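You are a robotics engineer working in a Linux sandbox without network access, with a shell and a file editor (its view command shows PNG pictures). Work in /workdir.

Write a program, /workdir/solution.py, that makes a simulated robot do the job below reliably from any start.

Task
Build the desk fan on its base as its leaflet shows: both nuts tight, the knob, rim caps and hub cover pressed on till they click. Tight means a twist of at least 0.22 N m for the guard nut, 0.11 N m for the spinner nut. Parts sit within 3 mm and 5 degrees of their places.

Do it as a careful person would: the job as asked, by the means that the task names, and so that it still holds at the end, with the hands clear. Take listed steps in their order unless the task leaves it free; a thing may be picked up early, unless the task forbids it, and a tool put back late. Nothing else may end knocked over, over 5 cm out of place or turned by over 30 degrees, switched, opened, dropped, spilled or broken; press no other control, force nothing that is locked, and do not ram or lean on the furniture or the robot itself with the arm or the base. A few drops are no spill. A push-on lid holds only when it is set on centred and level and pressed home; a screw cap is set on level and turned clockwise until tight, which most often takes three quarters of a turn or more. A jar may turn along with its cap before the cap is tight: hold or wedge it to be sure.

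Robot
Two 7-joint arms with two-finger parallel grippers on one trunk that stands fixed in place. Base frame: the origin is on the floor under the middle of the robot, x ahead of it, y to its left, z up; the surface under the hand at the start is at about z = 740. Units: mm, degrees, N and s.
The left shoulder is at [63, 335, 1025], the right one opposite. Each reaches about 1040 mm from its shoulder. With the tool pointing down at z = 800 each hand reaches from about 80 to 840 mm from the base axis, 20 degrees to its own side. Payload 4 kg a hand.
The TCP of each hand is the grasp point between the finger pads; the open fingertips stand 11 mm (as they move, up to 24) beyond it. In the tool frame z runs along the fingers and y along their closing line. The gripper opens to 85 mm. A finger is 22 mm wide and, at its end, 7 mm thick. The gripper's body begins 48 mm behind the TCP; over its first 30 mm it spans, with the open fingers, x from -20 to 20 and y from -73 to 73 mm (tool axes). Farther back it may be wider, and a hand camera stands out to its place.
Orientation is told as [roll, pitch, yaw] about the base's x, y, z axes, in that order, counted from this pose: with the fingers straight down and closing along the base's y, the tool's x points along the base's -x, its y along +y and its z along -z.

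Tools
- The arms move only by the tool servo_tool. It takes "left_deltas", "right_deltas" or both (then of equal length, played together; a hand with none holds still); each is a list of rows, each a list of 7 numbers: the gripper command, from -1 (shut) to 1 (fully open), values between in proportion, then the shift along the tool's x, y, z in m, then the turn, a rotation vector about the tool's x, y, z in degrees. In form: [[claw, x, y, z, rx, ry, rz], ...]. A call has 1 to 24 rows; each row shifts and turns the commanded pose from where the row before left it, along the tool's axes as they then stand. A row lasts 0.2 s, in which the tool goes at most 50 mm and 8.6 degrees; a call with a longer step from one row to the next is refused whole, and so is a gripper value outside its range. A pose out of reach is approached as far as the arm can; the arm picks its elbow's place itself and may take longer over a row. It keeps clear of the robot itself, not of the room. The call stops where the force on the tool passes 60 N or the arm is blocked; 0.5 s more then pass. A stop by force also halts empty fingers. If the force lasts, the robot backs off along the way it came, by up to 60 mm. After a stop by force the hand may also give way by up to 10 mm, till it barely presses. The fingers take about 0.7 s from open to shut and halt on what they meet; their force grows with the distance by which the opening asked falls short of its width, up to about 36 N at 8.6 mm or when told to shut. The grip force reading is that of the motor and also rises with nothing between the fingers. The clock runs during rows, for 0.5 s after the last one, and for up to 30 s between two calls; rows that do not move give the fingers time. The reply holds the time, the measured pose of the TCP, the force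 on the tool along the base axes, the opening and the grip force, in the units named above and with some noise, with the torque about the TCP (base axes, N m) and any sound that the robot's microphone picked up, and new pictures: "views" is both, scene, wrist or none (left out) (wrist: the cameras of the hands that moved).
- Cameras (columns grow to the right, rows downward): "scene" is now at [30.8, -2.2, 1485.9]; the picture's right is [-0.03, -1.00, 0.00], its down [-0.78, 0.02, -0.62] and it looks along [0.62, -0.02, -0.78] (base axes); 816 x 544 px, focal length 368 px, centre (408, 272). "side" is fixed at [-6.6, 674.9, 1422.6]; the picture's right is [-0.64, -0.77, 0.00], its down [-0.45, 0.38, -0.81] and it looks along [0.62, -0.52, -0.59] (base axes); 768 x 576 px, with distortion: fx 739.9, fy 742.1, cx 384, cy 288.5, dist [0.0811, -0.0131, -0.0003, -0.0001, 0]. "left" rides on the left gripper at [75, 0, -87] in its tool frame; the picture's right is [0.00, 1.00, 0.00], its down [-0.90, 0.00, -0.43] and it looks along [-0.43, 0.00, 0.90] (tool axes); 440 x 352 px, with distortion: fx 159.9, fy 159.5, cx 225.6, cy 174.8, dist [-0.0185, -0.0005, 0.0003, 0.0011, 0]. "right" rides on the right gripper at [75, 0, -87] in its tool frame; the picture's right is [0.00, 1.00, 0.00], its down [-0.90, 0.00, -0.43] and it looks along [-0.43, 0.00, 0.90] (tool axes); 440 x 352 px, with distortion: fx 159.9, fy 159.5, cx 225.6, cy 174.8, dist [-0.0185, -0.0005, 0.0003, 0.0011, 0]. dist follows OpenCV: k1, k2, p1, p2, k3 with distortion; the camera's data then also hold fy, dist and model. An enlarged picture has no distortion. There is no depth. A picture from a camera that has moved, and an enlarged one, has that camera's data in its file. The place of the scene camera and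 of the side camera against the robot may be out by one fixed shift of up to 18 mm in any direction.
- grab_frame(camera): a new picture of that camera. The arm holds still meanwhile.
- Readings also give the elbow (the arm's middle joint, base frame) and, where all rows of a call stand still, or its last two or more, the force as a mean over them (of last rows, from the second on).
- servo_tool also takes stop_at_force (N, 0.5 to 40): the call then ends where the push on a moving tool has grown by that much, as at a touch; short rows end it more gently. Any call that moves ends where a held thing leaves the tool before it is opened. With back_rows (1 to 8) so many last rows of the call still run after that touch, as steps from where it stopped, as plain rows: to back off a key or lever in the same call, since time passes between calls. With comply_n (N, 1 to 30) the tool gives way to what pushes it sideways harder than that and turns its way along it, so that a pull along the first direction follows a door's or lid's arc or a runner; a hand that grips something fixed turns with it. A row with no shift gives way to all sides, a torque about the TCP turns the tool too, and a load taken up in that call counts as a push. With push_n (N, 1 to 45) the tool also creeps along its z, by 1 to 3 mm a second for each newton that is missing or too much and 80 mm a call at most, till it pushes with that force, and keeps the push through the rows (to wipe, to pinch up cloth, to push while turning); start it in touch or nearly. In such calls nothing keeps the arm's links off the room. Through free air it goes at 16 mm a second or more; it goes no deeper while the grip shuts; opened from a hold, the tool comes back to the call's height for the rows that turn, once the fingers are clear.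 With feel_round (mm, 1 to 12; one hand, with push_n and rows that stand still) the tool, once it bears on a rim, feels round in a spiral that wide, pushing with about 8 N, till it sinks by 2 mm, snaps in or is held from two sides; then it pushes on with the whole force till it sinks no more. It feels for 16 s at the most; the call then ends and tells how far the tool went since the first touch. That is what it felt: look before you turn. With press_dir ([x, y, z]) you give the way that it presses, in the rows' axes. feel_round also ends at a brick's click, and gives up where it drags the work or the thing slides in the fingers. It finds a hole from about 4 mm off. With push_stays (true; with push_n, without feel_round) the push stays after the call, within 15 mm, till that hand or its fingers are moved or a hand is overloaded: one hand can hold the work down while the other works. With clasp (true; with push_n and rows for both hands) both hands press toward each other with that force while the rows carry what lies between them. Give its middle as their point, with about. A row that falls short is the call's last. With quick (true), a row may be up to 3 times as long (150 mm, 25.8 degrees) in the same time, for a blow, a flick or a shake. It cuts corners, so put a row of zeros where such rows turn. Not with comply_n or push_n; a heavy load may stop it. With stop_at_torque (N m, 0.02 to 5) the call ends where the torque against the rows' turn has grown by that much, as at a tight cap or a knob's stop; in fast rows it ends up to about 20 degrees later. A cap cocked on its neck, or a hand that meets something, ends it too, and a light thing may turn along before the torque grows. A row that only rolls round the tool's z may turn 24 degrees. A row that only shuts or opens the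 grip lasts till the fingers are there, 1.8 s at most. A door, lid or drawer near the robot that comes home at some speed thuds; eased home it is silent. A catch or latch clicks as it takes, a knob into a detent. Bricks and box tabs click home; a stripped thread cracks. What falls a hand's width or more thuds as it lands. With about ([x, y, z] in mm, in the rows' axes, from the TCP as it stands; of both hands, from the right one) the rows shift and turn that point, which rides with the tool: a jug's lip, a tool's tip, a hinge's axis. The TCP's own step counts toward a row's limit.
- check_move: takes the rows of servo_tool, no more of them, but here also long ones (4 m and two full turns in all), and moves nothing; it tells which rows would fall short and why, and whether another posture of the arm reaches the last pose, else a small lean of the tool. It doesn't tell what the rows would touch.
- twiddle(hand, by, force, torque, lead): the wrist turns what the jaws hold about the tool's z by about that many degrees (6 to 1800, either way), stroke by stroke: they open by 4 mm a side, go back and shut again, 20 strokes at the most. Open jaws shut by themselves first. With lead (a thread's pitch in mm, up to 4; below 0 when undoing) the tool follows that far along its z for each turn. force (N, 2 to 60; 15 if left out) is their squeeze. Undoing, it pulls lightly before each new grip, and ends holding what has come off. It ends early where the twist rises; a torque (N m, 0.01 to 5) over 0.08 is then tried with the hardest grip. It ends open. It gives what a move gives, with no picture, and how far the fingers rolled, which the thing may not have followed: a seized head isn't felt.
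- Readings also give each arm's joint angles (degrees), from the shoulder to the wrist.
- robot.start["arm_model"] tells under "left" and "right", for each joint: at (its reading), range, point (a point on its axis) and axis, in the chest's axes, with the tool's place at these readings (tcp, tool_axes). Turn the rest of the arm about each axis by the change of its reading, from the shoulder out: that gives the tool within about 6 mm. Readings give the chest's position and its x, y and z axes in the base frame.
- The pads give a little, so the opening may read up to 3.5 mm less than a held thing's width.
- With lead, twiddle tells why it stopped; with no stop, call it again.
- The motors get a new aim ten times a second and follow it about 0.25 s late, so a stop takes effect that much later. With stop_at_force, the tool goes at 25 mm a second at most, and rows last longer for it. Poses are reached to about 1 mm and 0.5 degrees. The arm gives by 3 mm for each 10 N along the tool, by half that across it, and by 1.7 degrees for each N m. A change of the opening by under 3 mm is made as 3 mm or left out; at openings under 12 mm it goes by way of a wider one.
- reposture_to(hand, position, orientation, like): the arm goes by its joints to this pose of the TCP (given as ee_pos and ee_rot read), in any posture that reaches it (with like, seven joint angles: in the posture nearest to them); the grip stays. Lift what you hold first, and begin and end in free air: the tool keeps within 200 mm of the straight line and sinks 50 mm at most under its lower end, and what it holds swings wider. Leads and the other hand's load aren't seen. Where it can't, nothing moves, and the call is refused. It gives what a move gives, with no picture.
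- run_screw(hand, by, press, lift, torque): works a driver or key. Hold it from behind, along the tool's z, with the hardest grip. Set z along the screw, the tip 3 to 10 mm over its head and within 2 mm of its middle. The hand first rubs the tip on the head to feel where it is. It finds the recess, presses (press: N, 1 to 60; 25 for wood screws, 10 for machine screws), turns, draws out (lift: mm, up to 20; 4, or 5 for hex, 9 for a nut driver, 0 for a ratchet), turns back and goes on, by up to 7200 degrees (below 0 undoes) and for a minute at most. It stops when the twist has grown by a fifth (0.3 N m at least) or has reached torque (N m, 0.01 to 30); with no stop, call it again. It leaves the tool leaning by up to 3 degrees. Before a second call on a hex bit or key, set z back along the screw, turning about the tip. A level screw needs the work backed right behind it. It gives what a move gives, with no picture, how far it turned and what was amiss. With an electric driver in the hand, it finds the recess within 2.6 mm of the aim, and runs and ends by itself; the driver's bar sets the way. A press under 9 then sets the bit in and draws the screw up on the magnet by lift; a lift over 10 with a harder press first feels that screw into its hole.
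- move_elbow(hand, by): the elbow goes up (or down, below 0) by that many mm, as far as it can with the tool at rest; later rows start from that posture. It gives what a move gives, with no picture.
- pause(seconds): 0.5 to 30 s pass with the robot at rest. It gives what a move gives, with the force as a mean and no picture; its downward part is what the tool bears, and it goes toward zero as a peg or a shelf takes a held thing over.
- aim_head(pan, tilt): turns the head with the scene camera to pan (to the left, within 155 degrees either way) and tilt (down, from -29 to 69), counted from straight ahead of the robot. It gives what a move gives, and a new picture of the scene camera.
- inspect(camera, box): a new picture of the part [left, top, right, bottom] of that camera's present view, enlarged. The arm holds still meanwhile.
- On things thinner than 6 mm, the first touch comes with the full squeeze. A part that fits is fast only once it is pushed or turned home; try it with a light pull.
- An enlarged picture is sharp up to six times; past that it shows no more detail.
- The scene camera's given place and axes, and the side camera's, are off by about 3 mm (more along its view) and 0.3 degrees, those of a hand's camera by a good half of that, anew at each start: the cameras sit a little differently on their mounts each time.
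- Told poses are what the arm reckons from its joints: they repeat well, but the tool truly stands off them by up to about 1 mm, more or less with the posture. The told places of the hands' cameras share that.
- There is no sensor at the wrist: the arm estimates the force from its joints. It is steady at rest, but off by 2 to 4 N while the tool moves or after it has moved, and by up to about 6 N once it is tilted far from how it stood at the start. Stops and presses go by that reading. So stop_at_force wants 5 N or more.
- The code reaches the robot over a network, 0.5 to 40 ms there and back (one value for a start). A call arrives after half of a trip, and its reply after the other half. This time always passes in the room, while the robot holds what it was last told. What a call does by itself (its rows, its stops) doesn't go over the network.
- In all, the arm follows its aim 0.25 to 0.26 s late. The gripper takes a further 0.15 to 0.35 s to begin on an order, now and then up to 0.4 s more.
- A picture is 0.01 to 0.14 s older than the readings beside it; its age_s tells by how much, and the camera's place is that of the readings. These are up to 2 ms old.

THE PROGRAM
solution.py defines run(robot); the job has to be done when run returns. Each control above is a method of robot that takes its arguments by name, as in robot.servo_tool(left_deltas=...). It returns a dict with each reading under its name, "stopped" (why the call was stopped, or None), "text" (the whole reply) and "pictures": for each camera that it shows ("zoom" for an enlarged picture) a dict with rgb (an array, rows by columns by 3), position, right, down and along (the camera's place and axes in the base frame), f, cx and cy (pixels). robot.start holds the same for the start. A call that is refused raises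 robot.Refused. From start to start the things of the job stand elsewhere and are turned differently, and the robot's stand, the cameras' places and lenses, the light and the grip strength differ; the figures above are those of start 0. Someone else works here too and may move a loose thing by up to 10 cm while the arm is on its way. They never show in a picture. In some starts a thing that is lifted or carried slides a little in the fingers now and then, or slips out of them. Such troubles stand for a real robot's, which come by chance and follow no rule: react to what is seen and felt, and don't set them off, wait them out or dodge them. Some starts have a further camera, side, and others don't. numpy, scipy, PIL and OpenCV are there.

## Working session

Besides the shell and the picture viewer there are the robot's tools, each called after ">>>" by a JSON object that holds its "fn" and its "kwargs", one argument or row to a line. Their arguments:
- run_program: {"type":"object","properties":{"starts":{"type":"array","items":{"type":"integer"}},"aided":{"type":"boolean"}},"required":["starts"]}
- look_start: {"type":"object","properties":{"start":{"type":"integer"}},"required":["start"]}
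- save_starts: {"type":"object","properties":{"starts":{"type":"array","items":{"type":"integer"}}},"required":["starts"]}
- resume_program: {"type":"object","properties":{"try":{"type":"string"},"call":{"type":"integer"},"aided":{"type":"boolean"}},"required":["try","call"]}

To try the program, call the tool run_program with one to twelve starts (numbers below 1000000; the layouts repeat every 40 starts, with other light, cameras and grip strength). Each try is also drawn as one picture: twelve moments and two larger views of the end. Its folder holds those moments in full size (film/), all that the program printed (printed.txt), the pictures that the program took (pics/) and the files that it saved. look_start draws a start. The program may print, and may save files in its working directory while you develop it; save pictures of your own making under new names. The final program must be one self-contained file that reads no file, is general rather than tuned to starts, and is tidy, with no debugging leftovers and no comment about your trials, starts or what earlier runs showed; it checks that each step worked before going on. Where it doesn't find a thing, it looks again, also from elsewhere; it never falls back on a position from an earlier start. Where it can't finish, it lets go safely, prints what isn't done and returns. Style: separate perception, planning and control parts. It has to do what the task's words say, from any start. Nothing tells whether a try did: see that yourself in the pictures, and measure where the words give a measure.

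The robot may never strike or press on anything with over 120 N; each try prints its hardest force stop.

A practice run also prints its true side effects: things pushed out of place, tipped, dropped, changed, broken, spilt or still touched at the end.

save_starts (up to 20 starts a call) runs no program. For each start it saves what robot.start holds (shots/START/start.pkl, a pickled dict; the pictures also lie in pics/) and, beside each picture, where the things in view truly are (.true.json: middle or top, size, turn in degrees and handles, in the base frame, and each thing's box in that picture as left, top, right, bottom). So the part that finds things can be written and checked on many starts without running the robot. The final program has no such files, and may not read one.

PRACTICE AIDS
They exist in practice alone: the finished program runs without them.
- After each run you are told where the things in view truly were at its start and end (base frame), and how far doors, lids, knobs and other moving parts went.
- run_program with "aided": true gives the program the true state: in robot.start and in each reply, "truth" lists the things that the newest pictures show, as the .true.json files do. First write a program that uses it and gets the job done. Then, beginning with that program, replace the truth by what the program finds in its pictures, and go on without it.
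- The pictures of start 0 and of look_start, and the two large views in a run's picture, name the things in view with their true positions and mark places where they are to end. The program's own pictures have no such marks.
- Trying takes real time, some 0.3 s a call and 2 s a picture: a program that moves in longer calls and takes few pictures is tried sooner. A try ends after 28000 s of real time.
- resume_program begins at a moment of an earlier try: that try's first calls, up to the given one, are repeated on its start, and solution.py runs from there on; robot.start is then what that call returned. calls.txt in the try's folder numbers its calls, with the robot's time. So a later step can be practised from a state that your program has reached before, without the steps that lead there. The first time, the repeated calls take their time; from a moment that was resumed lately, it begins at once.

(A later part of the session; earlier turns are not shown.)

>>> {"fn": "run_program", "kwargs": {
  "starts": [360,361,362,363,364,365,366,367,368,369,370,371]
}}

```text
start 360: the program ran to its end; ended at 898 s after 452 calls; force stops 0; side effects: none; picture: runs/073_start360/film.png
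truly, at the start (base frame, mm): desk fan base middle [599.0, 59.0, 818.0], turned -82.0 degrees; pegged fan guard middle [623.0, 307.0, 770.0], turned -82.0 degrees; fan propeller middle [545.0, -171.0, 757.0], turned -91.0 degrees; domed fan guard middle [640.0, -323.0, 767.0], turned -91.0 degrees; guard nut middle [657.0, 453.0, 750.0], turned -82.0 degrees; spinner nut middle [587.0, 443.0, 751.0], turned -82.0 degrees; rim cap middle [480.0, 371.0, 751.0], turned -82.0 degrees; rim cap middle [487.0, 322.0, 751.0], turned -82.0 degrees; rim cap middle [495.0, 273.0, 751.0], turned -82.0 degrees; rim cap middle [502.0, 223.0, 751.0], turned -82.0 degrees; hub cover middle [711.0, -127.0, 752.0], turned -105.0 degrees; fan speed knob middle [474.0, 429.0, 752.0], turned 113.0 degrees; fan nuts tray middle [587.0, 342.0, 745.0], turned -82.0 degrees; fan blade tray middle [599.0, -250.0, 745.0], turned -91.0 degrees
truly, at the end (base frame, mm): desk fan base middle [479.0, 18.0, 818.0], turned -81.0 degrees; pegged fan guard middle [510.0, 23.0, 866.0], turned -81.0 degrees; fan propeller middle [512.0, 16.0, 874.0], turned -71.0 degrees; domed fan guard middle [510.0, 22.0, 899.0], turned -81.0 degrees; guard nut middle [510.0, 23.0, 851.0], turned -131.0 degrees; spinner nut middle [510.0, 23.0, 895.0], turned -133.0 degrees; rim cap middle [437.0, 76.0, 890.0], turned -116.0 degrees; rim cap middle [563.0, 96.0, 890.0], turned -27.0 degrees; rim cap middle [583.0, -30.0, 890.0], turned -111.0 degrees; rim cap middle [457.0, -50.0, 890.0], turned 156.0 degrees; hub cover middle [510.0, 22.0, 919.0], turned 142.0 degrees; fan speed knob middle [406.0, 6.0, 776.0], turned 61.0 degrees; stock card middle [90.0, -567.0, 851.0], turned -176.0 degrees; fan nuts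 tray middle [587.0, 342.0, 745.0], turned -82.0 degrees
Fitted the knob.
Trouble: the pegged guard is not on its seat.
Fitted the pegged guard.
Fitted the guard nut.
Fitted the propeller.
Fitted the spinner nut.
Fitted the domed guard.
Fitted the rim cap.
Fitted the rim cap.
Fitted the rim cap.
Fitted the rim cap.
Fitted the hub cover.

start 361: the program ran to its end; ended at 798 s after 396 calls; force stops 0; side effects: none; picture: runs/073_start361/film.png
truly, at the start (base frame, mm): desk fan base middle [611.0, 68.0, 818.0], turned -83.0 degrees; pegged fan guard middle [619.0, 277.0, 770.0], turned -87.0 degrees; fan propeller middle [561.0, -136.0, 757.0], turned -89.0 degrees; domed fan guard middle [662.0, -283.0, 767.0], turned -89.0 degrees; guard nut middle [665.0, 420.0, 750.0], turned -87.0 degrees; spinner nut middle [596.0, 416.0, 751.0], turned -87.0 degrees; rim cap middle [482.0, 354.0, 751.0], turned -87.0 degrees; rim cap middle [485.0, 304.0, 751.0], turned -87.0 degrees; rim cap middle [488.0, 254.0, 751.0], turned -87.0 degrees; rim cap middle [490.0, 204.0, 751.0], turned -87.0 degrees; hub cover middle [533.0, -302.0, 752.0], turned 40.0 degrees; fan speed knob middle [492.0, 528.0, 748.0], turned -92.0 degrees; fan blade tray middle [617.0, -212.0, 745.0], turned -89.0 degrees; fan nuts tray middle [586.0, 315.0, 745.0], turned -87.0 degrees; desk fan leaflet middle [875.0, -230.0, 873.0], turned -90.0 degrees
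truly, at the end (base frame, mm): desk fan base middle [401.0, 19.0, 818.0], turned -83.0 degrees; pegged fan guard middle [432.0, 23.0, 866.0], turned -82.0 degrees; fan propeller middle [434.0, 15.0, 874.0], turned -72.0 degrees; domed fan guard middle [432.0, 24.0, 899.0], turned -82.0 degrees; guard nut middle [432.0, 23.0, 851.0], turned -136.0 degrees; spinner nut middle [432.0, 23.0, 895.0], turned -136.0 degrees; rim cap middle [360.0, 77.0, 890.0], turned -126.0 degrees; rim cap middle [486.0, 95.0, 890.0], turned -28.0 degrees; rim cap middle [504.0, -31.0, 890.0], turned -110.0 degrees; rim cap middle [378.0, -49.0, 890.0], turned 156.0 degrees; hub cover middle [432.0, 24.0, 919.0], turned 76.0 degrees; fan speed knob middle [328.0, 10.0, 776.0], turned -146.0 degrees; stock card middle [90.0, -567.0, 851.0], turned -176.0 degrees; fan nuts tray middle [586.0, 315.0, 745.0], turned -87.0 degrees
Fitted the knob.
Fitted the pegged guard.
Fitted the guard nut.
Fitted the propeller.
Fitted the spinner nut.
Fitted the domed guard.
Fitted the rim cap.
Fitted the rim cap.
Fitted the rim cap.
Fitted the rim cap.
Fitted the hub cover.

start 362: the program ran to its end; ended at 867 s after 417 calls; force stops 0; side effects: none; picture: runs/073_start362/film.png
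truly, at the start (base frame, mm): desk fan base middle [679.0, 25.0, 818.0], turned -97.0 degrees; pegged fan guard middle [691.0, 235.0, 770.0], turned -90.0 degrees; fan propeller middle [486.0, -182.0, 757.0], turned 36.0 degrees; domed fan guard middle [685.0, -359.0, 767.0], turned -91.0 degrees; guard nut middle [746.0, 375.0, 750.0], turned -90.0 degrees; spinner nut middle [676.0, 375.0, 751.0], turned -90.0 degrees; rim cap middle [559.0, 320.0, 751.0], turned -90.0 degrees; rim cap middle [559.0, 270.0, 751.0], turned -90.0 degrees; rim cap middle [559.0, 220.0, 751.0], turned -90.0 degrees; rim cap middle [559.0, 170.0, 751.0], turned -90.0 degrees; hub cover middle [554.0, -393.0, 752.0], turned -39.0 degrees; fan speed knob middle [586.0, 485.0, 748.0], turned 10.0 degrees; fan nuts tray middle [661.0, 275.0, 745.0], turned -90.0 degrees; fan blade tray middle [644.0, -286.0, 745.0], turned -91.0 degrees
truly, at the end (base frame, mm): desk fan base middle [431.0, 5.0, 818.0], turned -96.0 degrees; pegged fan guard middle [461.0, 2.0, 866.0], turned -96.0 degrees; fan propeller middle [463.0, 10.0, 874.0], turned 79.0 degrees; domed fan guard middle [461.0, 2.0, 899.0], turned -6.0 degrees; guard nut middle [461.0, 2.0, 851.0], turned -134.0 degrees; spinner nut middle [461.0, 2.0, 895.0], turned -121.0 degrees; rim cap middle [405.0, 72.0, 890.0], turned -148.0 degrees; rim cap middle [531.0, 58.0, 890.0], turned -38.0 degrees; rim cap middle [518.0, -68.0, 890.0], turned -130.0 degrees; rim cap middle [391.0, -55.0, 890.0], turned -34.0 degrees; hub cover middle [461.0, 2.0, 919.0], turned 10.0 degrees; fan speed knob middle [357.0, 13.0, 776.0], turned -67.0 degrees; stock card middle [140.0, -617.0, 851.0], turned -176.0 degrees
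Fitted the knob.
Fitted the pegged guard.
Fitted the guard nut.
Fitted the propeller.
Fitted the spinner nut.
Fitted the domed guard.
Fitted the rim cap.
Fitted the rim cap.
Fitted the rim cap.
Fitted the rim cap.
Fitted the hub cover.

start 363: the program ran to its end; ended at 920 s after 454 calls; force stops 0; side effects: none; picture: runs/073_start363/film.png
truly, at the start (base frame, mm): desk fan base middle [720.0, -22.0, 818.0], turned 101.0 degrees; pegged fan guard middle [741.0, 185.0, 770.0], turned -90.0 degrees; fan propeller middle [640.0, -247.0, 757.0], turned -89.0 degrees; domed fan guard middle [739.0, -395.0, 767.0], turned -89.0 degrees; guard nut middle [796.0, 325.0, 750.0], turned -90.0 degrees; spinner nut middle [726.0, 325.0, 751.0], turned -90.0 degrees; rim cap middle [609.0, 270.0, 751.0], turned -90.0 degrees; rim cap middle [609.0, 220.0, 751.0], turned -90.0 degrees; rim cap middle [609.0, 170.0, 751.0], turned -90.0 degrees; rim cap middle [609.0, 120.0, 751.0], turned -90.0 degrees; hub cover middle [583.0, -416.0, 752.0], turned 76.0 degrees; fan speed knob middle [637.0, 416.0, 748.0], turned -131.0 degrees; fan nuts tray middle [711.0, 225.0, 745.0], turned -90.0 degrees; fan blade tray middle [695.0, -324.0, 745.0], turned -89.0 degrees
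truly, at the end (base frame, mm): desk fan base middle [529.0, -34.0, 818.0], turned 101.0 degrees; pegged fan guard middle [499.0, -40.0, 866.0], turned -79.0 degrees; fan propeller middle [502.0, -47.0, 874.0], turned -63.0 degrees; domed fan guard middle [499.0, -39.0, 899.0], turned -79.0 degrees; guard nut middle [499.0, -40.0, 851.0], turned -116.0 degrees; spinner nut middle [499.0, -40.0, 895.0], turned -116.0 degrees; rim cap middle [574.0, -90.0, 890.0], turned -109.0 degrees; rim cap middle [449.0, -115.0, 890.0], turned -96.0 degrees; rim cap middle [424.0, 10.0, 890.0], turned -104.0 degrees; rim cap middle [549.0, 35.0, 890.0], turned -13.0 degrees; hub cover middle [499.0, -39.0, 919.0], turned 128.0 degrees; fan speed knob middle [602.0, -20.0, 776.0], turned -168.0 degrees; stock card middle [190.0, -667.0, 851.0], turned -176.0 degrees
Fitted the knob.
Fitted the pegged guard.
Fitted the guard nut.
Fitted the propeller.
Trouble: the fingers did not get the spinner nut.
Fitted the spinner nut.
Fitted the domed guard.
Fitted the rim cap.
Fitted the rim cap.
Trouble: the left arm was stopped: stopped in row 15 (left hand): the held thing left the tool; the commanded pose is now the measured one.
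Fitted the rim cap.
Fitted the rim cap.
Fitted the hub cover.

start 364: the program ran to its end; ended at 798 s after 396 calls; force stops 0; side effects: none; picture: runs/073_start364/film.png
truly, at the start (base frame, mm): desk fan base middle [633.0, 71.0, 818.0], turned -78.0 degrees; pegged fan guard middle [621.0, 281.0, 770.0], turned -90.0 degrees; fan propeller middle [533.0, -135.0, 757.0], turned -78.0 degrees; domed fan guard middle [635.0, -308.0, 767.0], turned -89.0 degrees; guard nut middle [675.0, 421.0, 750.0], turned -90.0 degrees; spinner nut middle [605.0, 421.0, 751.0], turned -90.0 degrees; rim cap middle [488.0, 365.0, 751.0], turned -90.0 degrees; rim cap middle [489.0, 315.0, 751.0], turned -90.0 degrees; rim cap middle [489.0, 265.0, 751.0], turned -90.0 degrees; rim cap middle [489.0, 215.0, 751.0], turned -90.0 degrees; hub cover middle [509.0, -356.0, 752.0], turned 177.0 degrees; fan speed knob middle [474.0, 527.0, 748.0], turned 132.0 degrees; fan blade tray middle [591.0, -236.0, 745.0], turned -89.0 degrees; fan nuts tray middle [591.0, 321.0, 745.0], turned -90.0 degrees; desk fan leaflet middle [863.0, -219.0, 873.0], turned -92.0 degrees
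truly, at the end (base frame, mm): desk fan base middle [384.0, 30.0, 818.0], turned -78.0 degrees; pegged fan guard middle [414.0, 36.0, 866.0], turned -78.0 degrees; fan propeller middle [418.0, 30.0, 874.0], turned -59.0 degrees; domed fan guard middle [414.0, 36.0, 899.0], turned -78.0 degrees; guard nut middle [414.0, 36.0, 851.0], turned -146.0 degrees; spinner nut middle [414.0, 36.0, 895.0], turned -147.0 degrees; rim cap middle [338.0, 84.0, 890.0], turned -124.0 degrees; rim cap middle [462.0, 112.0, 890.0], turned -31.0 degrees; rim cap middle [490.0, -12.0, 890.0], turned -110.0 degrees; rim cap middle [365.0, -40.0, 890.0], turned 152.0 degrees; hub cover middle [414.0, 36.0, 919.0], turned -134.0 degrees; fan speed knob middle [312.0, 14.0, 776.0], turned 82.0 degrees; stock card middle [90.0, -567.0, 851.0], turned -176.0 degrees; fan nuts tray middle [591.0, 321.0, 745.0], turned -90.0 degrees
Fitted the knob.
Fitted the pegged guard.
Fitted the guard nut.
Fitted the propeller.
Fitted the spinner nut.
Fitted the domed guard.
Fitted the rim cap.
Fitted the rim cap.
Fitted the rim cap.
Fitted the rim cap.
Fitted the hub cover.

start 365: the program ran to its end; ended at 860 s after 432 calls; force stops 0; side effects: none; picture: runs/073_start365/film.png
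truly, at the start (base frame, mm): desk fan base middle [679.0, 15.0, 818.0], turned 103.0 degrees; pegged fan guard middle [709.0, 267.0, 770.0], turned -87.0 degrees; fan propeller middle [654.0, -214.0, 757.0], turned -97.0 degrees; domed fan guard middle [734.0, -374.0, 767.0], turned -97.0 degrees; guard nut middle [757.0, 409.0, 750.0], turned -87.0 degrees; spinner nut middle [687.0, 406.0, 751.0], turned -87.0 degrees; rim cap middle [573.0, 345.0, 751.0], turned -87.0 degrees; rim cap middle [576.0, 295.0, 751.0], turned -87.0 degrees; rim cap middle [578.0, 245.0, 751.0], turned -87.0 degrees; rim cap middle [581.0, 195.0, 751.0], turned -87.0 degrees; hub cover middle [621.0, -348.0, 752.0], turned 175.0 degrees; fan speed knob middle [581.0, 431.0, 752.0], turned 43.0 degrees; fan blade tray middle [700.0, -298.0, 745.0], turned -97.0 degrees; fan nuts tray middle [677.0, 305.0, 745.0], turned -87.0 degrees
truly, at the end (base frame, mm): desk fan base middle [559.0, 7.0, 818.0], turned 102.0 degrees; pegged fan guard middle [528.0, 0.0, 866.0], turned -78.0 degrees; fan propeller middle [531.0, -7.0, 874.0], turned -69.0 degrees; domed fan guard middle [528.0, 1.0, 899.0], turned -78.0 degrees; guard nut middle [528.0, 0.0, 851.0], turned -133.0 degrees; spinner nut middle [528.0, 0.0, 895.0], turned -130.0 degrees; rim cap middle [604.0, -49.0, 890.0], turned -118.0 degrees; rim cap middle [479.0, -76.0, 890.0], turned 150.0 degrees; rim cap middle [453.0, 49.0, 890.0], turned -115.0 degrees; rim cap middle [577.0, 76.0, 890.0], turned -27.0 degrees; hub cover middle [528.0, 1.0, 919.0], turned -144.0 degrees; fan speed knob middle [631.0, 22.0, 776.0], turned 54.0 degrees; stock card middle [190.0, -617.0, 851.0], turned -176.0 degrees
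Trouble: the fingers did not get the knob.
Fitted the knob.
Fitted the pegged guard.
Fitted the guard nut.
Fitted the propeller.
Fitted the spinner nut.
Fitted the domed guard.
Fitted the rim cap.
Fitted the rim cap.
Fitted the rim cap.
Fitted the rim cap.
Fitted the hub cover.

start 366: the program ran to its end; ended at 836 s after 410 calls; force stops 0; side effects: none; picture: runs/073_start366/film.png
truly, at the start (base frame, mm): desk fan base middle [691.0, 31.0, 818.0], turned 82.0 degrees; pegged fan guard middle [691.0, 235.0, 770.0], turned -90.0 degrees; fan propeller middle [612.0, -182.0, 757.0], turned -90.0 degrees; domed fan guard middle [709.0, -332.0, 767.0], turned -90.0 degrees; guard nut middle [746.0, 375.0, 750.0], turned -90.0 degrees; spinner nut middle [676.0, 375.0, 751.0], turned -90.0 degrees; rim cap middle [559.0, 320.0, 751.0], turned -90.0 degrees; rim cap middle [559.0, 270.0, 751.0], turned -90.0 degrees; rim cap middle [559.0, 220.0, 751.0], turned -90.0 degrees; rim cap middle [559.0, 170.0, 751.0], turned -90.0 degrees; hub cover middle [576.0, -366.0, 752.0], turned -118.0 degrees; fan speed knob middle [572.0, 466.0, 748.0], turned -60.0 degrees; fan nuts tray middle [661.0, 275.0, 745.0], turned -90.0 degrees; fan blade tray middle [666.0, -260.0, 745.0], turned -90.0 degrees
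truly, at the end (base frame, mm): desk fan base middle [506.0, -8.0, 818.0], turned 87.0 degrees; pegged fan guard middle [474.0, -6.0, 866.0], turned -93.0 degrees; fan propeller middle [477.0, -13.0, 874.0], turned -69.0 degrees; domed fan guard middle [474.0, -6.0, 899.0], turned -94.0 degrees; guard nut middle [475.0, -6.0, 851.0], turned -116.0 degrees; spinner nut middle [475.0, -6.0, 895.0], turned -122.0 degrees; rim cap middle [534.0, -73.0, 890.0], turned -112.0 degrees; rim cap middle [407.0, -66.0, 890.0], turned 144.0 degrees; rim cap middle [414.0, 61.0, 890.0], turned -128.0 degrees; rim cap middle [541.0, 54.0, 890.0], turned -30.0 degrees; hub cover middle [474.0, -6.0, 919.0], turned -70.0 degrees; fan speed knob middle [579.0, -13.0, 776.0], turned -100.0 degrees; stock card middle [140.0, -617.0, 851.0], turned -176.0 degrees
Fitted the knob.
Fitted the pegged guard.
Fitted the guard nut.
Fitted the propeller.
Fitted the spinner nut.
Fitted the domed guard.
Fitted the rim cap.
Fitted the rim cap.
Fitted the rim cap.
Fitted the rim cap.
Fitted the hub cover.

start 367: the program ran to its end; ended at 834 s after 416 calls; force stops 0; side effects: none; picture: runs/073_start367/film.png
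truly, at the start (base frame, mm): desk fan base middle [592.0, 62.0, 818.0], turned -89.0 degrees; pegged fan guard middle [641.0, 285.0, 770.0], turned -90.0 degrees; fan propeller middle [542.0, -139.0, 757.0], turned -86.0 degrees; domed fan guard middle [651.0, -281.0, 767.0], turned -86.0 degrees; guard nut middle [696.0, 425.0, 750.0], turned -90.0 degrees; spinner nut middle [626.0, 425.0, 751.0], turned -90.0 degrees; rim cap middle [509.0, 370.0, 751.0], turned -90.0 degrees; rim cap middle [509.0, 320.0, 751.0], turned -90.0 degrees; rim cap middle [509.0, 270.0, 751.0], turned -90.0 degrees; rim cap middle [509.0, 220.0, 751.0], turned -90.0 degrees; hub cover middle [505.0, -264.0, 752.0], turned 127.0 degrees; fan speed knob middle [552.0, 515.0, 748.0], turned 99.0 degrees; fan nuts tray middle [611.0, 325.0, 745.0], turned -90.0 degrees; fan blade tray middle [603.0, -212.0, 745.0], turned -86.0 degrees
truly, at the end (base frame, mm): desk fan base middle [412.0, 30.0, 818.0], turned -89.0 degrees; pegged fan guard middle [444.0, 31.0, 866.0], turned -88.0 degrees; fan propeller middle [447.0, 24.0, 874.0], turned -62.0 degrees; domed fan guard middle [444.0, 30.0, 899.0], turned -88.0 degrees; guard nut middle [443.0, 31.0, 851.0], turned -125.0 degrees; spinner nut middle [443.0, 31.0, 895.0], turned -149.0 degrees; rim cap middle [378.0, 92.0, 890.0], turned -139.0 degrees; rim cap middle [505.0, 96.0, 890.0], turned -40.0 degrees; rim cap middle [509.0, -31.0, 890.0], turned -112.0 degrees; rim cap middle [382.0, -35.0, 890.0], turned 147.0 degrees; hub cover middle [444.0, 30.0, 919.0], turned 156.0 degrees; fan speed knob middle [338.0, 28.0, 776.0], turned 33.0 degrees; stock card middle [90.0, -567.0, 851.0], turned -176.0 degrees; fan nuts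 tray middle [611.0, 325.0, 745.0], turned -90.0 degrees
Trouble: the fingers did not get the knob.
Fitted the knob.
Fitted the pegged guard.
Fitted the guard nut.
Fitted the propeller.
Fitted the spinner nut.
Fitted the domed guard.
Fitted the rim cap.
Fitted the rim cap.
Fitted the rim cap.
Fitted the rim cap.
Fitted the hub cover.

start 368: the program ran to its end; ended at 830 s after 391 calls; force stops 0; side effects: none; picture: runs/073_start368/film.png
truly, at the start (base frame, mm): desk fan base middle [531.0, 65.0, 818.0], turned -98.0 degrees; pegged fan guard middle [630.0, 274.0, 770.0], turned -88.0 degrees; fan propeller middle [357.0, -138.0, 753.0], turned -150.0 degrees; domed fan guard middle [630.0, -141.0, 767.0], turned -174.0 degrees; guard nut middle [679.0, 416.0, 750.0], turned -88.0 degrees; spinner nut middle [609.0, 413.0, 751.0], turned -88.0 degrees; rim cap middle [495.0, 354.0, 751.0], turned -88.0 degrees; rim cap middle [497.0, 304.0, 751.0], turned -88.0 degrees; rim cap middle [499.0, 254.0, 751.0], turned -88.0 degrees; rim cap middle [501.0, 204.0, 751.0], turned -88.0 degrees; hub cover middle [493.0, -350.0, 752.0], turned 165.0 degrees; fan speed knob middle [468.0, 437.0, 752.0], turned 53.0 degrees; fan nuts tray middle [598.0, 313.0, 745.0], turned -88.0 degrees; fan blade tray middle [611.0, -205.0, 745.0], turned -90.0 degrees
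truly, at the end (base frame, mm): desk fan base middle [343.0, 65.0, 818.0], turned -97.0 degrees; pegged fan guard middle [374.0, 61.0, 866.0], turned -97.0 degrees; fan propeller middle [369.0, 55.0, 874.0], turned -130.0 degrees; domed fan guard middle [374.0, 61.0, 899.0], turned -97.0 degrees; guard nut middle [374.0, 61.0, 851.0], turned -122.0 degrees; spinner nut middle [374.0, 61.0, 895.0], turned -137.0 degrees; rim cap middle [319.0, 132.0, 890.0], turned -146.0 degrees; rim cap middle [445.0, 116.0, 890.0], turned -49.0 degrees; rim cap middle [429.0, -10.0, 890.0], turned -132.0 degrees; rim cap middle [303.0, 5.0, 890.0], turned 144.0 degrees; hub cover middle [374.0, 61.0, 919.0], turned -122.0 degrees; fan speed knob middle [270.0, 74.0, 776.0], turned -9.0 degrees; stock card middle [90.0, -567.0, 851.0], turned -176.0 degrees; fan nuts tray middle [598.0, 313.0, 745.0], turned -88.0 degrees
Fitted the knob.
Fitted the pegged guard.
Fitted the guard nut.
Fitted the propeller.
Fitted the spinner nut.
Fitted the domed guard.
Fitted the rim cap.
Fitted the rim cap.
Fitted the rim cap.
Fitted the rim cap.
Fitted the hub cover.

start 369: the program ran to its end; ended at 800 s after 396 calls; force stops 0; side effects: none; picture: runs/073_start369/film.png
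truly, at the start (base frame, mm): desk fan base middle [741.0, -37.0, 818.0], turned -92.0 degrees; pegged fan guard middle [732.0, 187.0, 770.0], turned -91.0 degrees; fan propeller middle [647.0, -220.0, 757.0], turned -94.0 degrees; domed fan guard middle [735.0, -375.0, 767.0], turned -94.0 degrees; guard nut middle [789.0, 326.0, 750.0], turned -91.0 degrees; spinner nut middle [719.0, 327.0, 751.0], turned -91.0 degrees; rim cap middle [601.0, 274.0, 751.0], turned -91.0 degrees; rim cap middle [600.0, 224.0, 751.0], turned -91.0 degrees; rim cap middle [600.0, 174.0, 751.0], turned -91.0 degrees; rim cap middle [599.0, 124.0, 751.0], turned -91.0 degrees; hub cover middle [601.0, -343.0, 752.0], turned -120.0 degrees; fan speed knob middle [557.0, 446.0, 748.0], turned 80.0 degrees
truly, at the end (base frame, mm): desk fan base middle [465.0, -35.0, 818.0], turned -92.0 degrees; pegged fan guard middle [495.0, -36.0, 866.0], turned -91.0 degrees; fan propeller middle [497.0, -44.0, 874.0], turned -78.0 degrees; domed fan guard middle [496.0, -36.0, 899.0], turned -91.0 degrees; guard nut middle [496.0, -36.0, 851.0], turned -139.0 degrees; spinner nut middle [496.0, -36.0, 895.0], turned -134.0 degrees; rim cap middle [433.0, 28.0, 890.0], turned -134.0 degrees; rim cap middle [560.0, 26.0, 890.0], turned -31.0 degrees; rim cap middle [558.0, -101.0, 890.0], turned -112.0 degrees; rim cap middle [431.0, -99.0, 890.0], turned 150.0 degrees; hub cover middle [496.0, -36.0, 919.0], turned -86.0 degrees; fan speed knob middle [391.0, -33.0, 776.0], turned 23.0 degrees; stock card middle [190.0, -667.0, 851.0], turned -176.0 degrees
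Fitted the knob.
Fitted the pegged guard.
Fitted the guard nut.
Fitted the propeller.
Fitted the spinner nut.
Fitted the domed guard.
Fitted the rim cap.
Fitted the rim cap.
Fitted the rim cap.
Fitted the rim cap.
Fitted the hub cover.

start 370: the program ran to its end; ended at 818 s after 397 calls; force stops 0; side effects: none; picture: runs/073_start370/film.png
truly, at the start (base frame, mm): desk fan base middle [602.0, 39.0, 818.0], turned -90.0 degrees; pegged fan guard middle [621.0, 230.0, 770.0], turned -91.0 degrees; fan propeller middle [553.0, -158.0, 757.0], turned -94.0 degrees; domed fan guard middle [639.0, -314.0, 767.0], turned -94.0 degrees; guard nut middle [678.0, 369.0, 750.0], turned -91.0 degrees; spinner nut middle [608.0, 370.0, 751.0], turned -91.0 degrees; rim cap middle [490.0, 317.0, 751.0], turned -91.0 degrees; rim cap middle [489.0, 267.0, 751.0], turned -91.0 degrees; rim cap middle [489.0, 217.0, 751.0], turned -91.0 degrees; rim cap middle [488.0, 167.0, 751.0], turned -91.0 degrees; hub cover middle [501.0, -353.0, 752.0], turned -35.0 degrees; fan speed knob middle [535.0, 484.0, 748.0], turned 25.0 degrees; fan nuts tray middle [591.0, 270.0, 745.0], turned -91.0 degrees; fan blade tray middle [602.0, -239.0, 745.0], turned -94.0 degrees; teal t-shirt middle [864.0, 143.0, 788.0], its own corners (two of the hem, then the upper outer ends) [[770.0, 134.0, 749.0], [874.0, 162.0, 746.0], [783.0, 14.0, 756.0], [795.0, 202.0, 745.0]], the middle of its top edge [974.0, 110.0, 749.0], 12% lying open
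truly, at the end (base frame, mm): desk fan base middle [368.0, 5.0, 818.0], turned -104.0 degrees; pegged fan guard middle [398.0, -2.0, 866.0], turned -103.0 degrees; fan propeller middle [401.0, -9.0, 874.0], turned -63.0 degrees; domed fan guard middle [398.0, -1.0, 899.0], turned -13.0 degrees; guard nut middle [398.0, -2.0, 851.0], turned -134.0 degrees; spinner nut middle [398.0, -2.0, 895.0], turned -130.0 degrees; rim cap middle [351.0, 75.0, 890.0], turned -146.0 degrees; rim cap middle [475.0, 45.0, 890.0], turned -45.0 degrees; rim cap middle [445.0, -79.0, 890.0], turned -138.0 degrees; rim cap middle [321.0, -49.0, 890.0], turned -44.0 degrees; hub cover middle [398.0, -1.0, 919.0], turned 26.0 degrees; fan speed knob middle [296.0, 23.0, 776.0], turned -47.0 degrees; stock card middle [90.0, -617.0, 851.0], turned -176.0 degrees; fan nuts tray middle [591.0, 270.0, 745.0], turned -91.0 degrees
Trouble: the left arm does not reach [393.  -3. 878.].
Fitted the knob.
Fitted the pegged guard.
Fitted the guard nut.
Fitted the propeller.
Fitted the spinner nut.
Fitted the domed guard.
Fitted the rim cap.
Fitted the rim cap.
Fitted the rim cap.
Fitted the rim cap.
Fitted the hub cover.

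start 371: the program ran to its end; ended at 836 s after 409 calls; force stops 0; side effects: none; picture: runs/073_start371/film.png
truly, at the start (base frame, mm): desk fan base middle [544.0, 84.0, 818.0], turned 84.0 degrees; pegged fan guard middle [610.0, 291.0, 770.0], turned -88.0 degrees; fan propeller middle [553.0, -154.0, 757.0], turned -89.0 degrees; domed fan guard middle [653.0, -301.0, 767.0], turned -89.0 degrees; guard nut middle [661.0, 433.0, 750.0], turned -88.0 degrees; spinner nut middle [591.0, 431.0, 751.0], turned -88.0 degrees; rim cap middle [476.0, 372.0, 751.0], turned -88.0 degrees; rim cap middle [477.0, 322.0, 751.0], turned -88.0 degrees; rim cap middle [479.0, 272.0, 751.0], turned -88.0 degrees; rim cap middle [480.0, 222.0, 751.0], turned -88.0 degrees; hub cover middle [510.0, -343.0, 752.0], turned -122.0 degrees; fan speed knob middle [524.0, 452.0, 752.0], turned 29.0 degrees; fan blade tray middle [609.0, -230.0, 745.0], turned -89.0 degrees; fan nuts tray middle [579.0, 330.0, 745.0], turned -88.0 degrees; desk fan leaflet middle [878.0, -270.0, 873.0], turned -93.0 degrees
truly, at the end (base frame, mm): desk fan base middle [513.0, 22.0, 818.0], turned 84.0 degrees; pegged fan guard middle [482.0, 26.0, 866.0], turned -96.0 degrees; fan propeller middle [484.0, 18.0, 874.0], turned -71.0 degrees; domed fan guard middle [481.0, 26.0, 899.0], turned -96.0 degrees; guard nut middle [482.0, 26.0, 851.0], turned -126.0 degrees; spinner nut middle [482.0, 26.0, 895.0], turned -134.0 degrees; rim cap middle [538.0, -44.0, 890.0], turned -151.0 degrees; rim cap middle [412.0, -31.0, 890.0], turned -54.0 degrees; rim cap middle [425.0, 96.0, 890.0], turned -126.0 degrees; rim cap middle [552.0, 82.0, 890.0], turned -42.0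 degrees; hub cover middle [481.0, 26.0, 919.0], turned -73.0 degrees; fan speed knob middle [586.0, 15.0, 776.0], turned -91.0 degrees; stock card middle [90.0, -567.0, 851.0], turned -176.0 degrees; fan nuts tray middle [579.0, 330.0, 745.0], turned -88.0 degrees
Fitted the knob.
Fitted the pegged guard.
Fitted the guard nut.
Fitted the propeller.
Fitted the spinner nut.
Trouble: the domed guard has left the fingers.
Fitted the domed guard.
Fitted the rim cap.
Fitted the rim cap.
Fitted the rim cap.
Fitted the rim cap.
Fitted the hub cover.
```

```bash
cd /workdir; sed -n 1,30p runs/073_start370/calls.txt | tr '\n' ';'; echo; ls runs/073_start370/film runs/073_start370/pics | head -40 | tr '\n' ' '; echo; grep -h -B3 -A1 "MOVE FAILED" runs/0[3-7]*/trace.txt | grep -A3 -B1 "grasp.*12[0-9]\.[0-9]\]" | cut -c1-170 | head -40; sed -n 1,200p tmp/trace.py | head -120
```

```text
1 5.3 s servo_tool;2 6.5 s servo_tool;3 11.8 s servo_tool;4 12.9 s servo_tool;5 14.1 s aim_head;6 14.1 s inspect;7 14.5 s inspect;8 18.7 s servo_tool;9 18.7 s inspect;10 18.8 s inspect;11 25.0 s servo_tool;12 25.0 s inspect;13 26.7 s servo_tool;14 26.7 s inspect;15 27.7 s servo_tool;16 32.0 s servo_tool;17 33.4 s servo_tool;18 34.6 s servo_tool;19 40.0 s servo_tool;20 40.9 s servo_tool;21 42.0 s servo_tool;22 43.0 s servo_tool;23 43.7 s servo_tool;24 44.8 s servo_tool;25 46.0 s servo_tool;26 48.5 s servo_tool;27 52.2 s servo_tool;28 53.1 s servo_tool;29 54.2 s aim_head;30 54.2 s inspect;
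runs/073_start370/film: 00_0s.png 01_25s.png 02_61s.png 03_91s.png 04_120s.png 05_171s.png 06_216s.png 07_335s.png 08_414s.png 09_555s.png 10_764s.png 11_818s.png  runs/073_start370/pics: 000_left.json 000_left.png 000_right.json 000_right.png 000_scene.json 000_scene.png 000_side.json 000_side.png 007_scene.json 007_scene.png 008_zoom.json 008_zoom.png 009_zoom.json 009_zoom.png 011_zoom.json 011_zoom.png 012_zoom.json 012_zoom.png 015_zoom.json 015_zoom.png 017_zoom.json 017_zoom.png 036_scene.json 036_scene.png 037_zoom.json 
[  31.9 #16]    lowered right touch False at [-0.4 -0.2 -0.9] F [-1.3  0.6  1.8] foot 
[  33.2 #17]    gripped [766.4 -40.7 870.7] [  -0.8   12.9 -161.7] w 28.1 wrist -10 grasp [-23.7   0.  128.6]
[  37.2 #20]    MOVE FAILED right [766.5 -40.5 880.2] [-1.3 -0.8 -9.2] [ 18.  67. -21.  29.  21.  74. -10.] w 28.1
[  37.2 #20] >>> Trouble: the right arm does not reach [766. -40. 880.].
--
--
[  64.7 #37]    lowered right touch False at [ 0.5 -0.5  0.2] F [-1.1  1.4  0.3] foot 
[  66.0 #38]    gripped [768.4 -39.7 871.5] [  -1.2   13.3 -161.5] w 28.1 wrist -9 grasp [-25.6   0.  129.1]
[  70.0 #41]    MOVE FAILED right [767.7 -39.8 880.2] [-1.3  0.  -5.6] [ 18.  67. -19.  28.  18.  74.  -9.] w 28.1
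[  70.0 #41] >>> Trouble: the right arm does not reach [768. -40. 880.].
--
--
[  97.8 #59]    lowered right touch False at [-0.1  0.5 -0.2] F [-0.3 -0.4  0.6] foot 
[  98.9 #60]    gripped [769.4 -40.6 871. ] [   1.    14.  -152.2] w 27.5 wrist 0 grasp [-26.1  -0.  128.5]
[ 102.8 #63]    MOVE FAILED right [769.  -40.  880.3] [-1.  -0.4 -6.5] [ 18.  66. -19.  31.  18.  72.   0.] w 27.5
[ 102.8 #63] >>> Trouble: the right arm does not reach [769. -40. 880.].
--
--
[ 128.9 #79]    lowered right touch False at [-0.7  0.3 -0.6] F [0.  1.  0.3] foot 
[ 130.1 #80]    gripped [773.6 -40.1 871.3] [   3.3   13.6 -142.9] w 28.1 wrist 10 grasp [-25.3  -0.  128.8]
[ 134.0 #83]    MOVE FAILED right [773.2 -39.5 880.2] [-1.7 -0.6 -6.9] [ 18.  66. -19.  30.  18.  72.  10.] w 28.1
[ 134.0 #83] >>> Trouble: the right arm does not reach [773. -39. 880.].
--
--
[ 160.3 #99]    lowered right touch False at [ 0.7 -0.6 -0.6] F [-1.5  0.4  0.3] foot 
[ 161.7 #100]    gripped [773.9 -38.6 871.1] [  -1.2   13.9 -161.9] w 28.1 wrist -8 grasp [-26.4   0.  128.5]
[ 165.8 #103]    MOVE FAILED right [773.3 -39.  880.2] [-1.3 -1.2 -7.6] [ 19.  66. -15.  28.  14.  73.  -8.] w 28.1
[ 165.8 #103] >>> Trouble: the right arm does not reach [773. -39. 880.].
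--
--
[ 191.0 #119]    lowered right touch False at [-0.4  1.  -1. ] F [-1.   0.7  0.9] foot 
[ 192.3 #120]    gripped [773.5 -39.3 872.5] [   4.2   13.8 -141.5] w 28.1 wrist 11 grasp [-26.5  -0.  129.7]
[ 196.2 #123]    MOVE FAILED right [772.8 -39.1 880.2] [-0.8 -0.3 -4.6] [ 19.  66. -16.  29.  16.  72.  12.] w 28.1
[ 196.2 #123] >>> Trouble: the right arm does not reach [773. -39. 880.].
--
--
[ 221.0 #138]    lowered right touch False at [ 0.6  0.4 -0.2] F [-0.5  0.   0.3] foot 
[ 222.2 #139]    gripped [775.1 -38.4 871.5] [  -1.3   15.2 -161.7] w 28.1 wrist -7 grasp [-29.2   0.  128.3]
[ 226.1 #142]    MOVE FAILED right [774.3 -38.5 880.4] [-0.8 -0.7 -7. ] [ 19.  65. -12.  31.  12.  70.  -8.] w 28.1
[ 226.1 #142] >>> Trouble: the right arm does not reach [774. -39. 880.].


# ---------------- development trace (never part of the final file)
import os, time, traceback, pickle
np.set_printoptions(suppress=True, precision=1, linewidth=200)
_T = dict(link=None, n=0)
import builtins
_F = open('trace.txt', 'w', buffering=1)
def _log(*a): builtins.print(f"[{_T['link'].reading['clock']:6.1f} #{_T.get('calls',0)}]", *a, file=_F)
def print(*a):
    _log('>>>', *a)
    if not str(a[0]).startswith('Fitted'): builtins.print(str(a[0])[:110])
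def _nm(q): return q.name + ('' if not q.fallen else ' lying' if q is q.upright.lying else ' inverted')
_PARTS = {_nm(r): r for q in (BASE, *SPOTTING_ORDER) for r in (q, q.lying, q.inverted) if r}
def _truth(part, pose):
    tp = true_poses(_T['link'].reading.get('truth') or [], part)
    if not tp: return ''
    t = min(tp, key=lambda t: np.linalg.norm(t.p - pose.p))
    tilt = [u['tilt'] for u in _T['link'].reading['truth'] if u['name'] == TRUE_NAMES.get(part.name, part.name) and np.linalg.norm(np.array(u['centre'][:2]) - t.p[:2]) < 40]
    return f"err {(pose.p - t.p)}" + (f" TRUETILT {tilt[0]}" if tilt and tilt[0] else '') + (f" yaw {wrap(pose.yaw - t.yaw, part.period):.1f}" if part.period else '')
_call = Link.call
def call(self, tool, **kw):
    _T['link'] = self; _T['calls'] = _T.get('calls', 0) + 1
    r = _call(self, tool, **kw)
    side = 'left' if 'left_deltas' in kw or kw.get('hand') == 'left' else 'right'
    if r.get('stopped') or r.get('heard') or tool == 'twiddle':
        _log('  ', tool, side, 'touch' if 'as much as was asked' in str(r.get('stopped')) else str(r.get('stopped'))[:90], r.get('heard') or '', '| p', np.array(r[side + '_ee_pos']), 'F', np.array(r[side + '_wrist_force']), 'w', r[side + '_gripper_width'], *([r.get('fingers rolled'), r.get('strokes')] if tool == 'twiddle' else []))
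    return r
Link.call = call
def _wrap_fit(name):
    f = globals()[name]
    def g(view, what, *a, **k):
        depth = _T.get('depth', 0); _T['depth'] = depth + 1; t0 = time.process_time()
        res = f(view, what, *a, **k); pose, s = res[-2:]
        if name == 'locate_loose': what = res[0]
        _T['depth'] = depth
        if depth == 0:
            model = what if isinstance(what, Model) else Model.of(BASE) if name == 'locate_base' else Model.of(what, a[-1])
            start = what if name == 'locate_base' else a[0]
            part = model.members[0][0]; _T['n'] += 1; tag = f"o{_T['n']:03d}_{name}_{_nm(part).replace(' ', '_')}"
            _log('  ', tag, show(pose), f"s {s:.2f} moved {pose.p - start.p}", _truth(part, pose), f"cpu {time.process_time() - t0:.1f}")
            overlay(view, model, pose, tag, 1.0)
            if name == 'locate_held':
                fp, fs = fit_pose([view], model, pose, FREE); _log('      free', fp.p - pose.p, f"tilt {fp.tilt:.1f} s {fs:.2f}")
            pickle.dump(dict(name=name, picture=view.picture, pose=(view.pose.p, view.pose.R), gains=view.rgb.sum((0, 1)) / view.picture['rgb'].sum((0, 1)), start=(start.p, start.R), fit=(pose.p, pose.R), support=s,
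                members=[(_nm(q), l.p, l.R) for q, l in model.members], maybe=[(_nm(q), l.p, l.R) for q, l in model.maybe], near=[(_nm(q), l.p, l.R) for q, l in model.near], hand=[(h.p, h.R) for _, h in view.screens], truth=_T['link'].reading.get('truth'),
                widths=[_T['link'].reading[k + '_gripper_width'] for k in ('left', 'right')], tools=[_T['link'].reading[k + '_ee_pos'] for k in ('left', 'right')]) | dict(picture={k: v for k, v in view.picture.items() if k != 'rgb'}, png=cv2.imencode('.jpg', view.picture['rgb'], [cv2.IMWRITE_JPEG_QUALITY, 96])[1]), open(tag + '.pkl', 'wb'))
        return res
    globals()[name] = g
for _n in ('locate', 'locate_loose', 'locate_base', 'locate_held', 'locate_seated', 'locate_turned'): _wrap_fit(_n)
def _wrap_method(cls, name, after=None):
    f = getattr(cls, name)
    def g(self, *a, **k):
        if _T['link'] and not after: _log(name, *[getattr(x, 'side', None) or getattr(getattr(x, 'part', None), 'name', '') for x in a])
        r = f(self, *a, **k)
        if after: after(self, r, *a, **k)
        return r
    setattr(cls, name, g)
for _n in ('find_base', 'draw_base_near', 'calibrate', 'take', 'bear_on', 'set_down', 'put_on', 'press', 'steady', 'screw', 'free_hands', 'survey'): _wrap_method(Job, _n)
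_wrap_method(Job, 'calibrate', lambda s, r, arm: _log('   mount', arm.camera.mount.p, rotvec_of(arm.camera.mount.R).round(2).tolist(), show(s.world.fan), _truth(BASE, s.world.fan), 'gains', arm.camera.gains.round(2).tolist()))
_wrap_method(Job, 'find_base', lambda s, r: _log('   head mount', s.head.mount.p))
_wrap_method(Job, 'spot_loose', lambda s, r, v: _log('   loose', [(t.part.name, t.pose.p[:2].round().tolist()) for t in s.world.loose]))
_wrap_method(Job, 'take', lambda s, r, arm, th, *a: _log('   gripped', arm.pose.p, arm.read('ee_rot'), 'w', arm.opening, 'wrist', round(arm.wrist), 'grasp', arm.grasp.p))
_wrap_method(Arm, 'lower', lambda s, r, t, *a, **k: _log('   lowered', s.side, 'touch', r, 'at', s.pose.p - t.p, 'F', s.read('wrist_force'), 'foot', (s.pose @ s.grasp).p - UP * TABLE_Z if s.held else ''))
_wrap_method(Arm, 'stroke', lambda s, r, *a: _log('   stroke', s.pose.p, 'wrist', round(s.wrist), 'F', s.read('wrist_force'), 'helperF', np.array(s.link.reading[('right' if s.side == 'left' else 'left') + '_wrist_force'])))
_play = Arm.play
def play(self, rows, **o):
    r = _play(self, rows, **o)
    if abs(self.push) > 12 and not r and not o.get('push_stays') and len(rows) > 2 and not getattr(self, 'held', None) is BASE: _log('   push', self.side, self.read('wrist_force'), 'p', self.pose.p)
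    return r
Arm.play = play
_move = Arm.move
def move(self, target, *a):
    n = _T.get('calls', 0); rows = len(self.rows_to(target, *a)) + 1
    try: _move(self, target, *a)
    except Trouble:
        _log('   MOVE FAILED', self.side, target.p, self.pose.p - target.p, self.read('joint angles').round(), 'w', self.opening); raise
    if _T['calls'] - n > (rows + 23) // 24: _log('   (move repeated)', self.side, target.p, self.pose.p - target.p, self.read('joint angles').round())
Arm.move = move

_wrap_method(Arm, 'right_elbow', lambda s, r: _log('   right_elbow', s.side, s.pose.p, s.read('joint angles').round()))
_wrap_method(Arm, 'feel_round', lambda s, r: _log('   FELT ROUND', s.side, 'foot', (s.pose @ s.grasp).p - UP * TABLE_Z, s.read('wrist_force'), [l[:200] for l in s.link.reading['text'].splitlines() if not l.startswith(('left', 'right', 'chest', 'head', 'clock'))]))
_wrap_method(Job, 'search')
_wrap_method(Job, 'look_for', lambda s, r, *a: _log('   look_for', r and (_nm(r.part), r.pose.p)))
_wrap_method(Arm, 'is_caught', lambda s, r: _log('   IS_CAUGHT', r))
_wrap_method(Job, 'set_down', lambda s, r, arm: _log('   set down as', _nm(r.part), r.pose.p, arm.read('ee_rot'), arm.read('joint angles').round()))
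def _true_loose(s, r, v):
    _log('   true ', [(t['name'][:9], t['centre'], t['tilt']) for t in s.link.reading.get('truth') or [] if t['name'] in [TRUE_NAMES.get(st.part.name, st.part.name) for st in s.steps[:1]]])
_wrap_method(Job, 'spot_loose', _true_loose)

# ---- state dumps, for resuming
def _pp(p): return None if p is None else (p.p, p.R)
def _dump(job):
    w = job.world; n = _T.get('calls', 0)
    st = dict(start={k: v for k, v in job.link.robot.start.items()}, steps=len(job.steps), fan=_pp(w.fan), built=[(q.name, _pp(l)) for q, l in w.built],
              loose=[(_nm(t.part), _pp(t.pose)) for t in w.loose], table=w.table and dict(vars(w.table)), clicks=job.link.clicks,
              job={k: v for k, v in vars(job).items() if isinstance(v, (int, float, bool))}, whole=job.head.whole,
              cams=[(_pp(c.mount), c.gains) for c in (job.head, job.arms[0].camera, job.arms[1].camera)],
              arms=[(_pp(a.aim), a.claw, a.held and _nm(a.held), _pp(a.grasp)) for a in job.arms])
    import gzip; pickle.dump(st, gzip.open(f'state_{n}.pkl.gz', 'wb', 1)); _log('   STATE', n)
_free = Job.free_hands
def _free_hands(self):
    _dump(self); return _free(self)
Job.free_hands = _free_hands
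_fit = Job.fit
def _fit_step(self, step, again):
    if not again: _dump(self)
    return _fit(self, step, again)
Job.fit = _fit_step
class _Shim:
    def __init__(s, robot, start): s._r, s.start = robot, start
    def __getattr__(s, k): return getattr(s._r, k)
def resumed_job(robot, folder, n):
    import gzip; st = pickle.load(gzip.open(f'/workdir/runs/{folder}/state_{n}.pkl.gz', 'rb'))
    parts = _PARTS; P = lambda t: None if t is None else Pose(*t)
    job = Job(_Shim(robot, st['start'])); w = job.world
    job.link.reading.update(robot.start); job.link.clicks = st['clicks']; _T['link'] = job.link; _T['calls'] = n
    job.steps = job.steps[len(job.steps) - st['steps']:]; vars(job).update(st['job']); job.head.whole = st['whole']
    w.fan = P(st['fan']); w.built = [(parts[q], P(l)) for q, l in st['built']]; w.loose = [Thing(parts[q], P(l)) for q, l in st['loose']]
    if st['table']: w.table = Table.__new__(Table); vars(w.table).update(st['table'])
```

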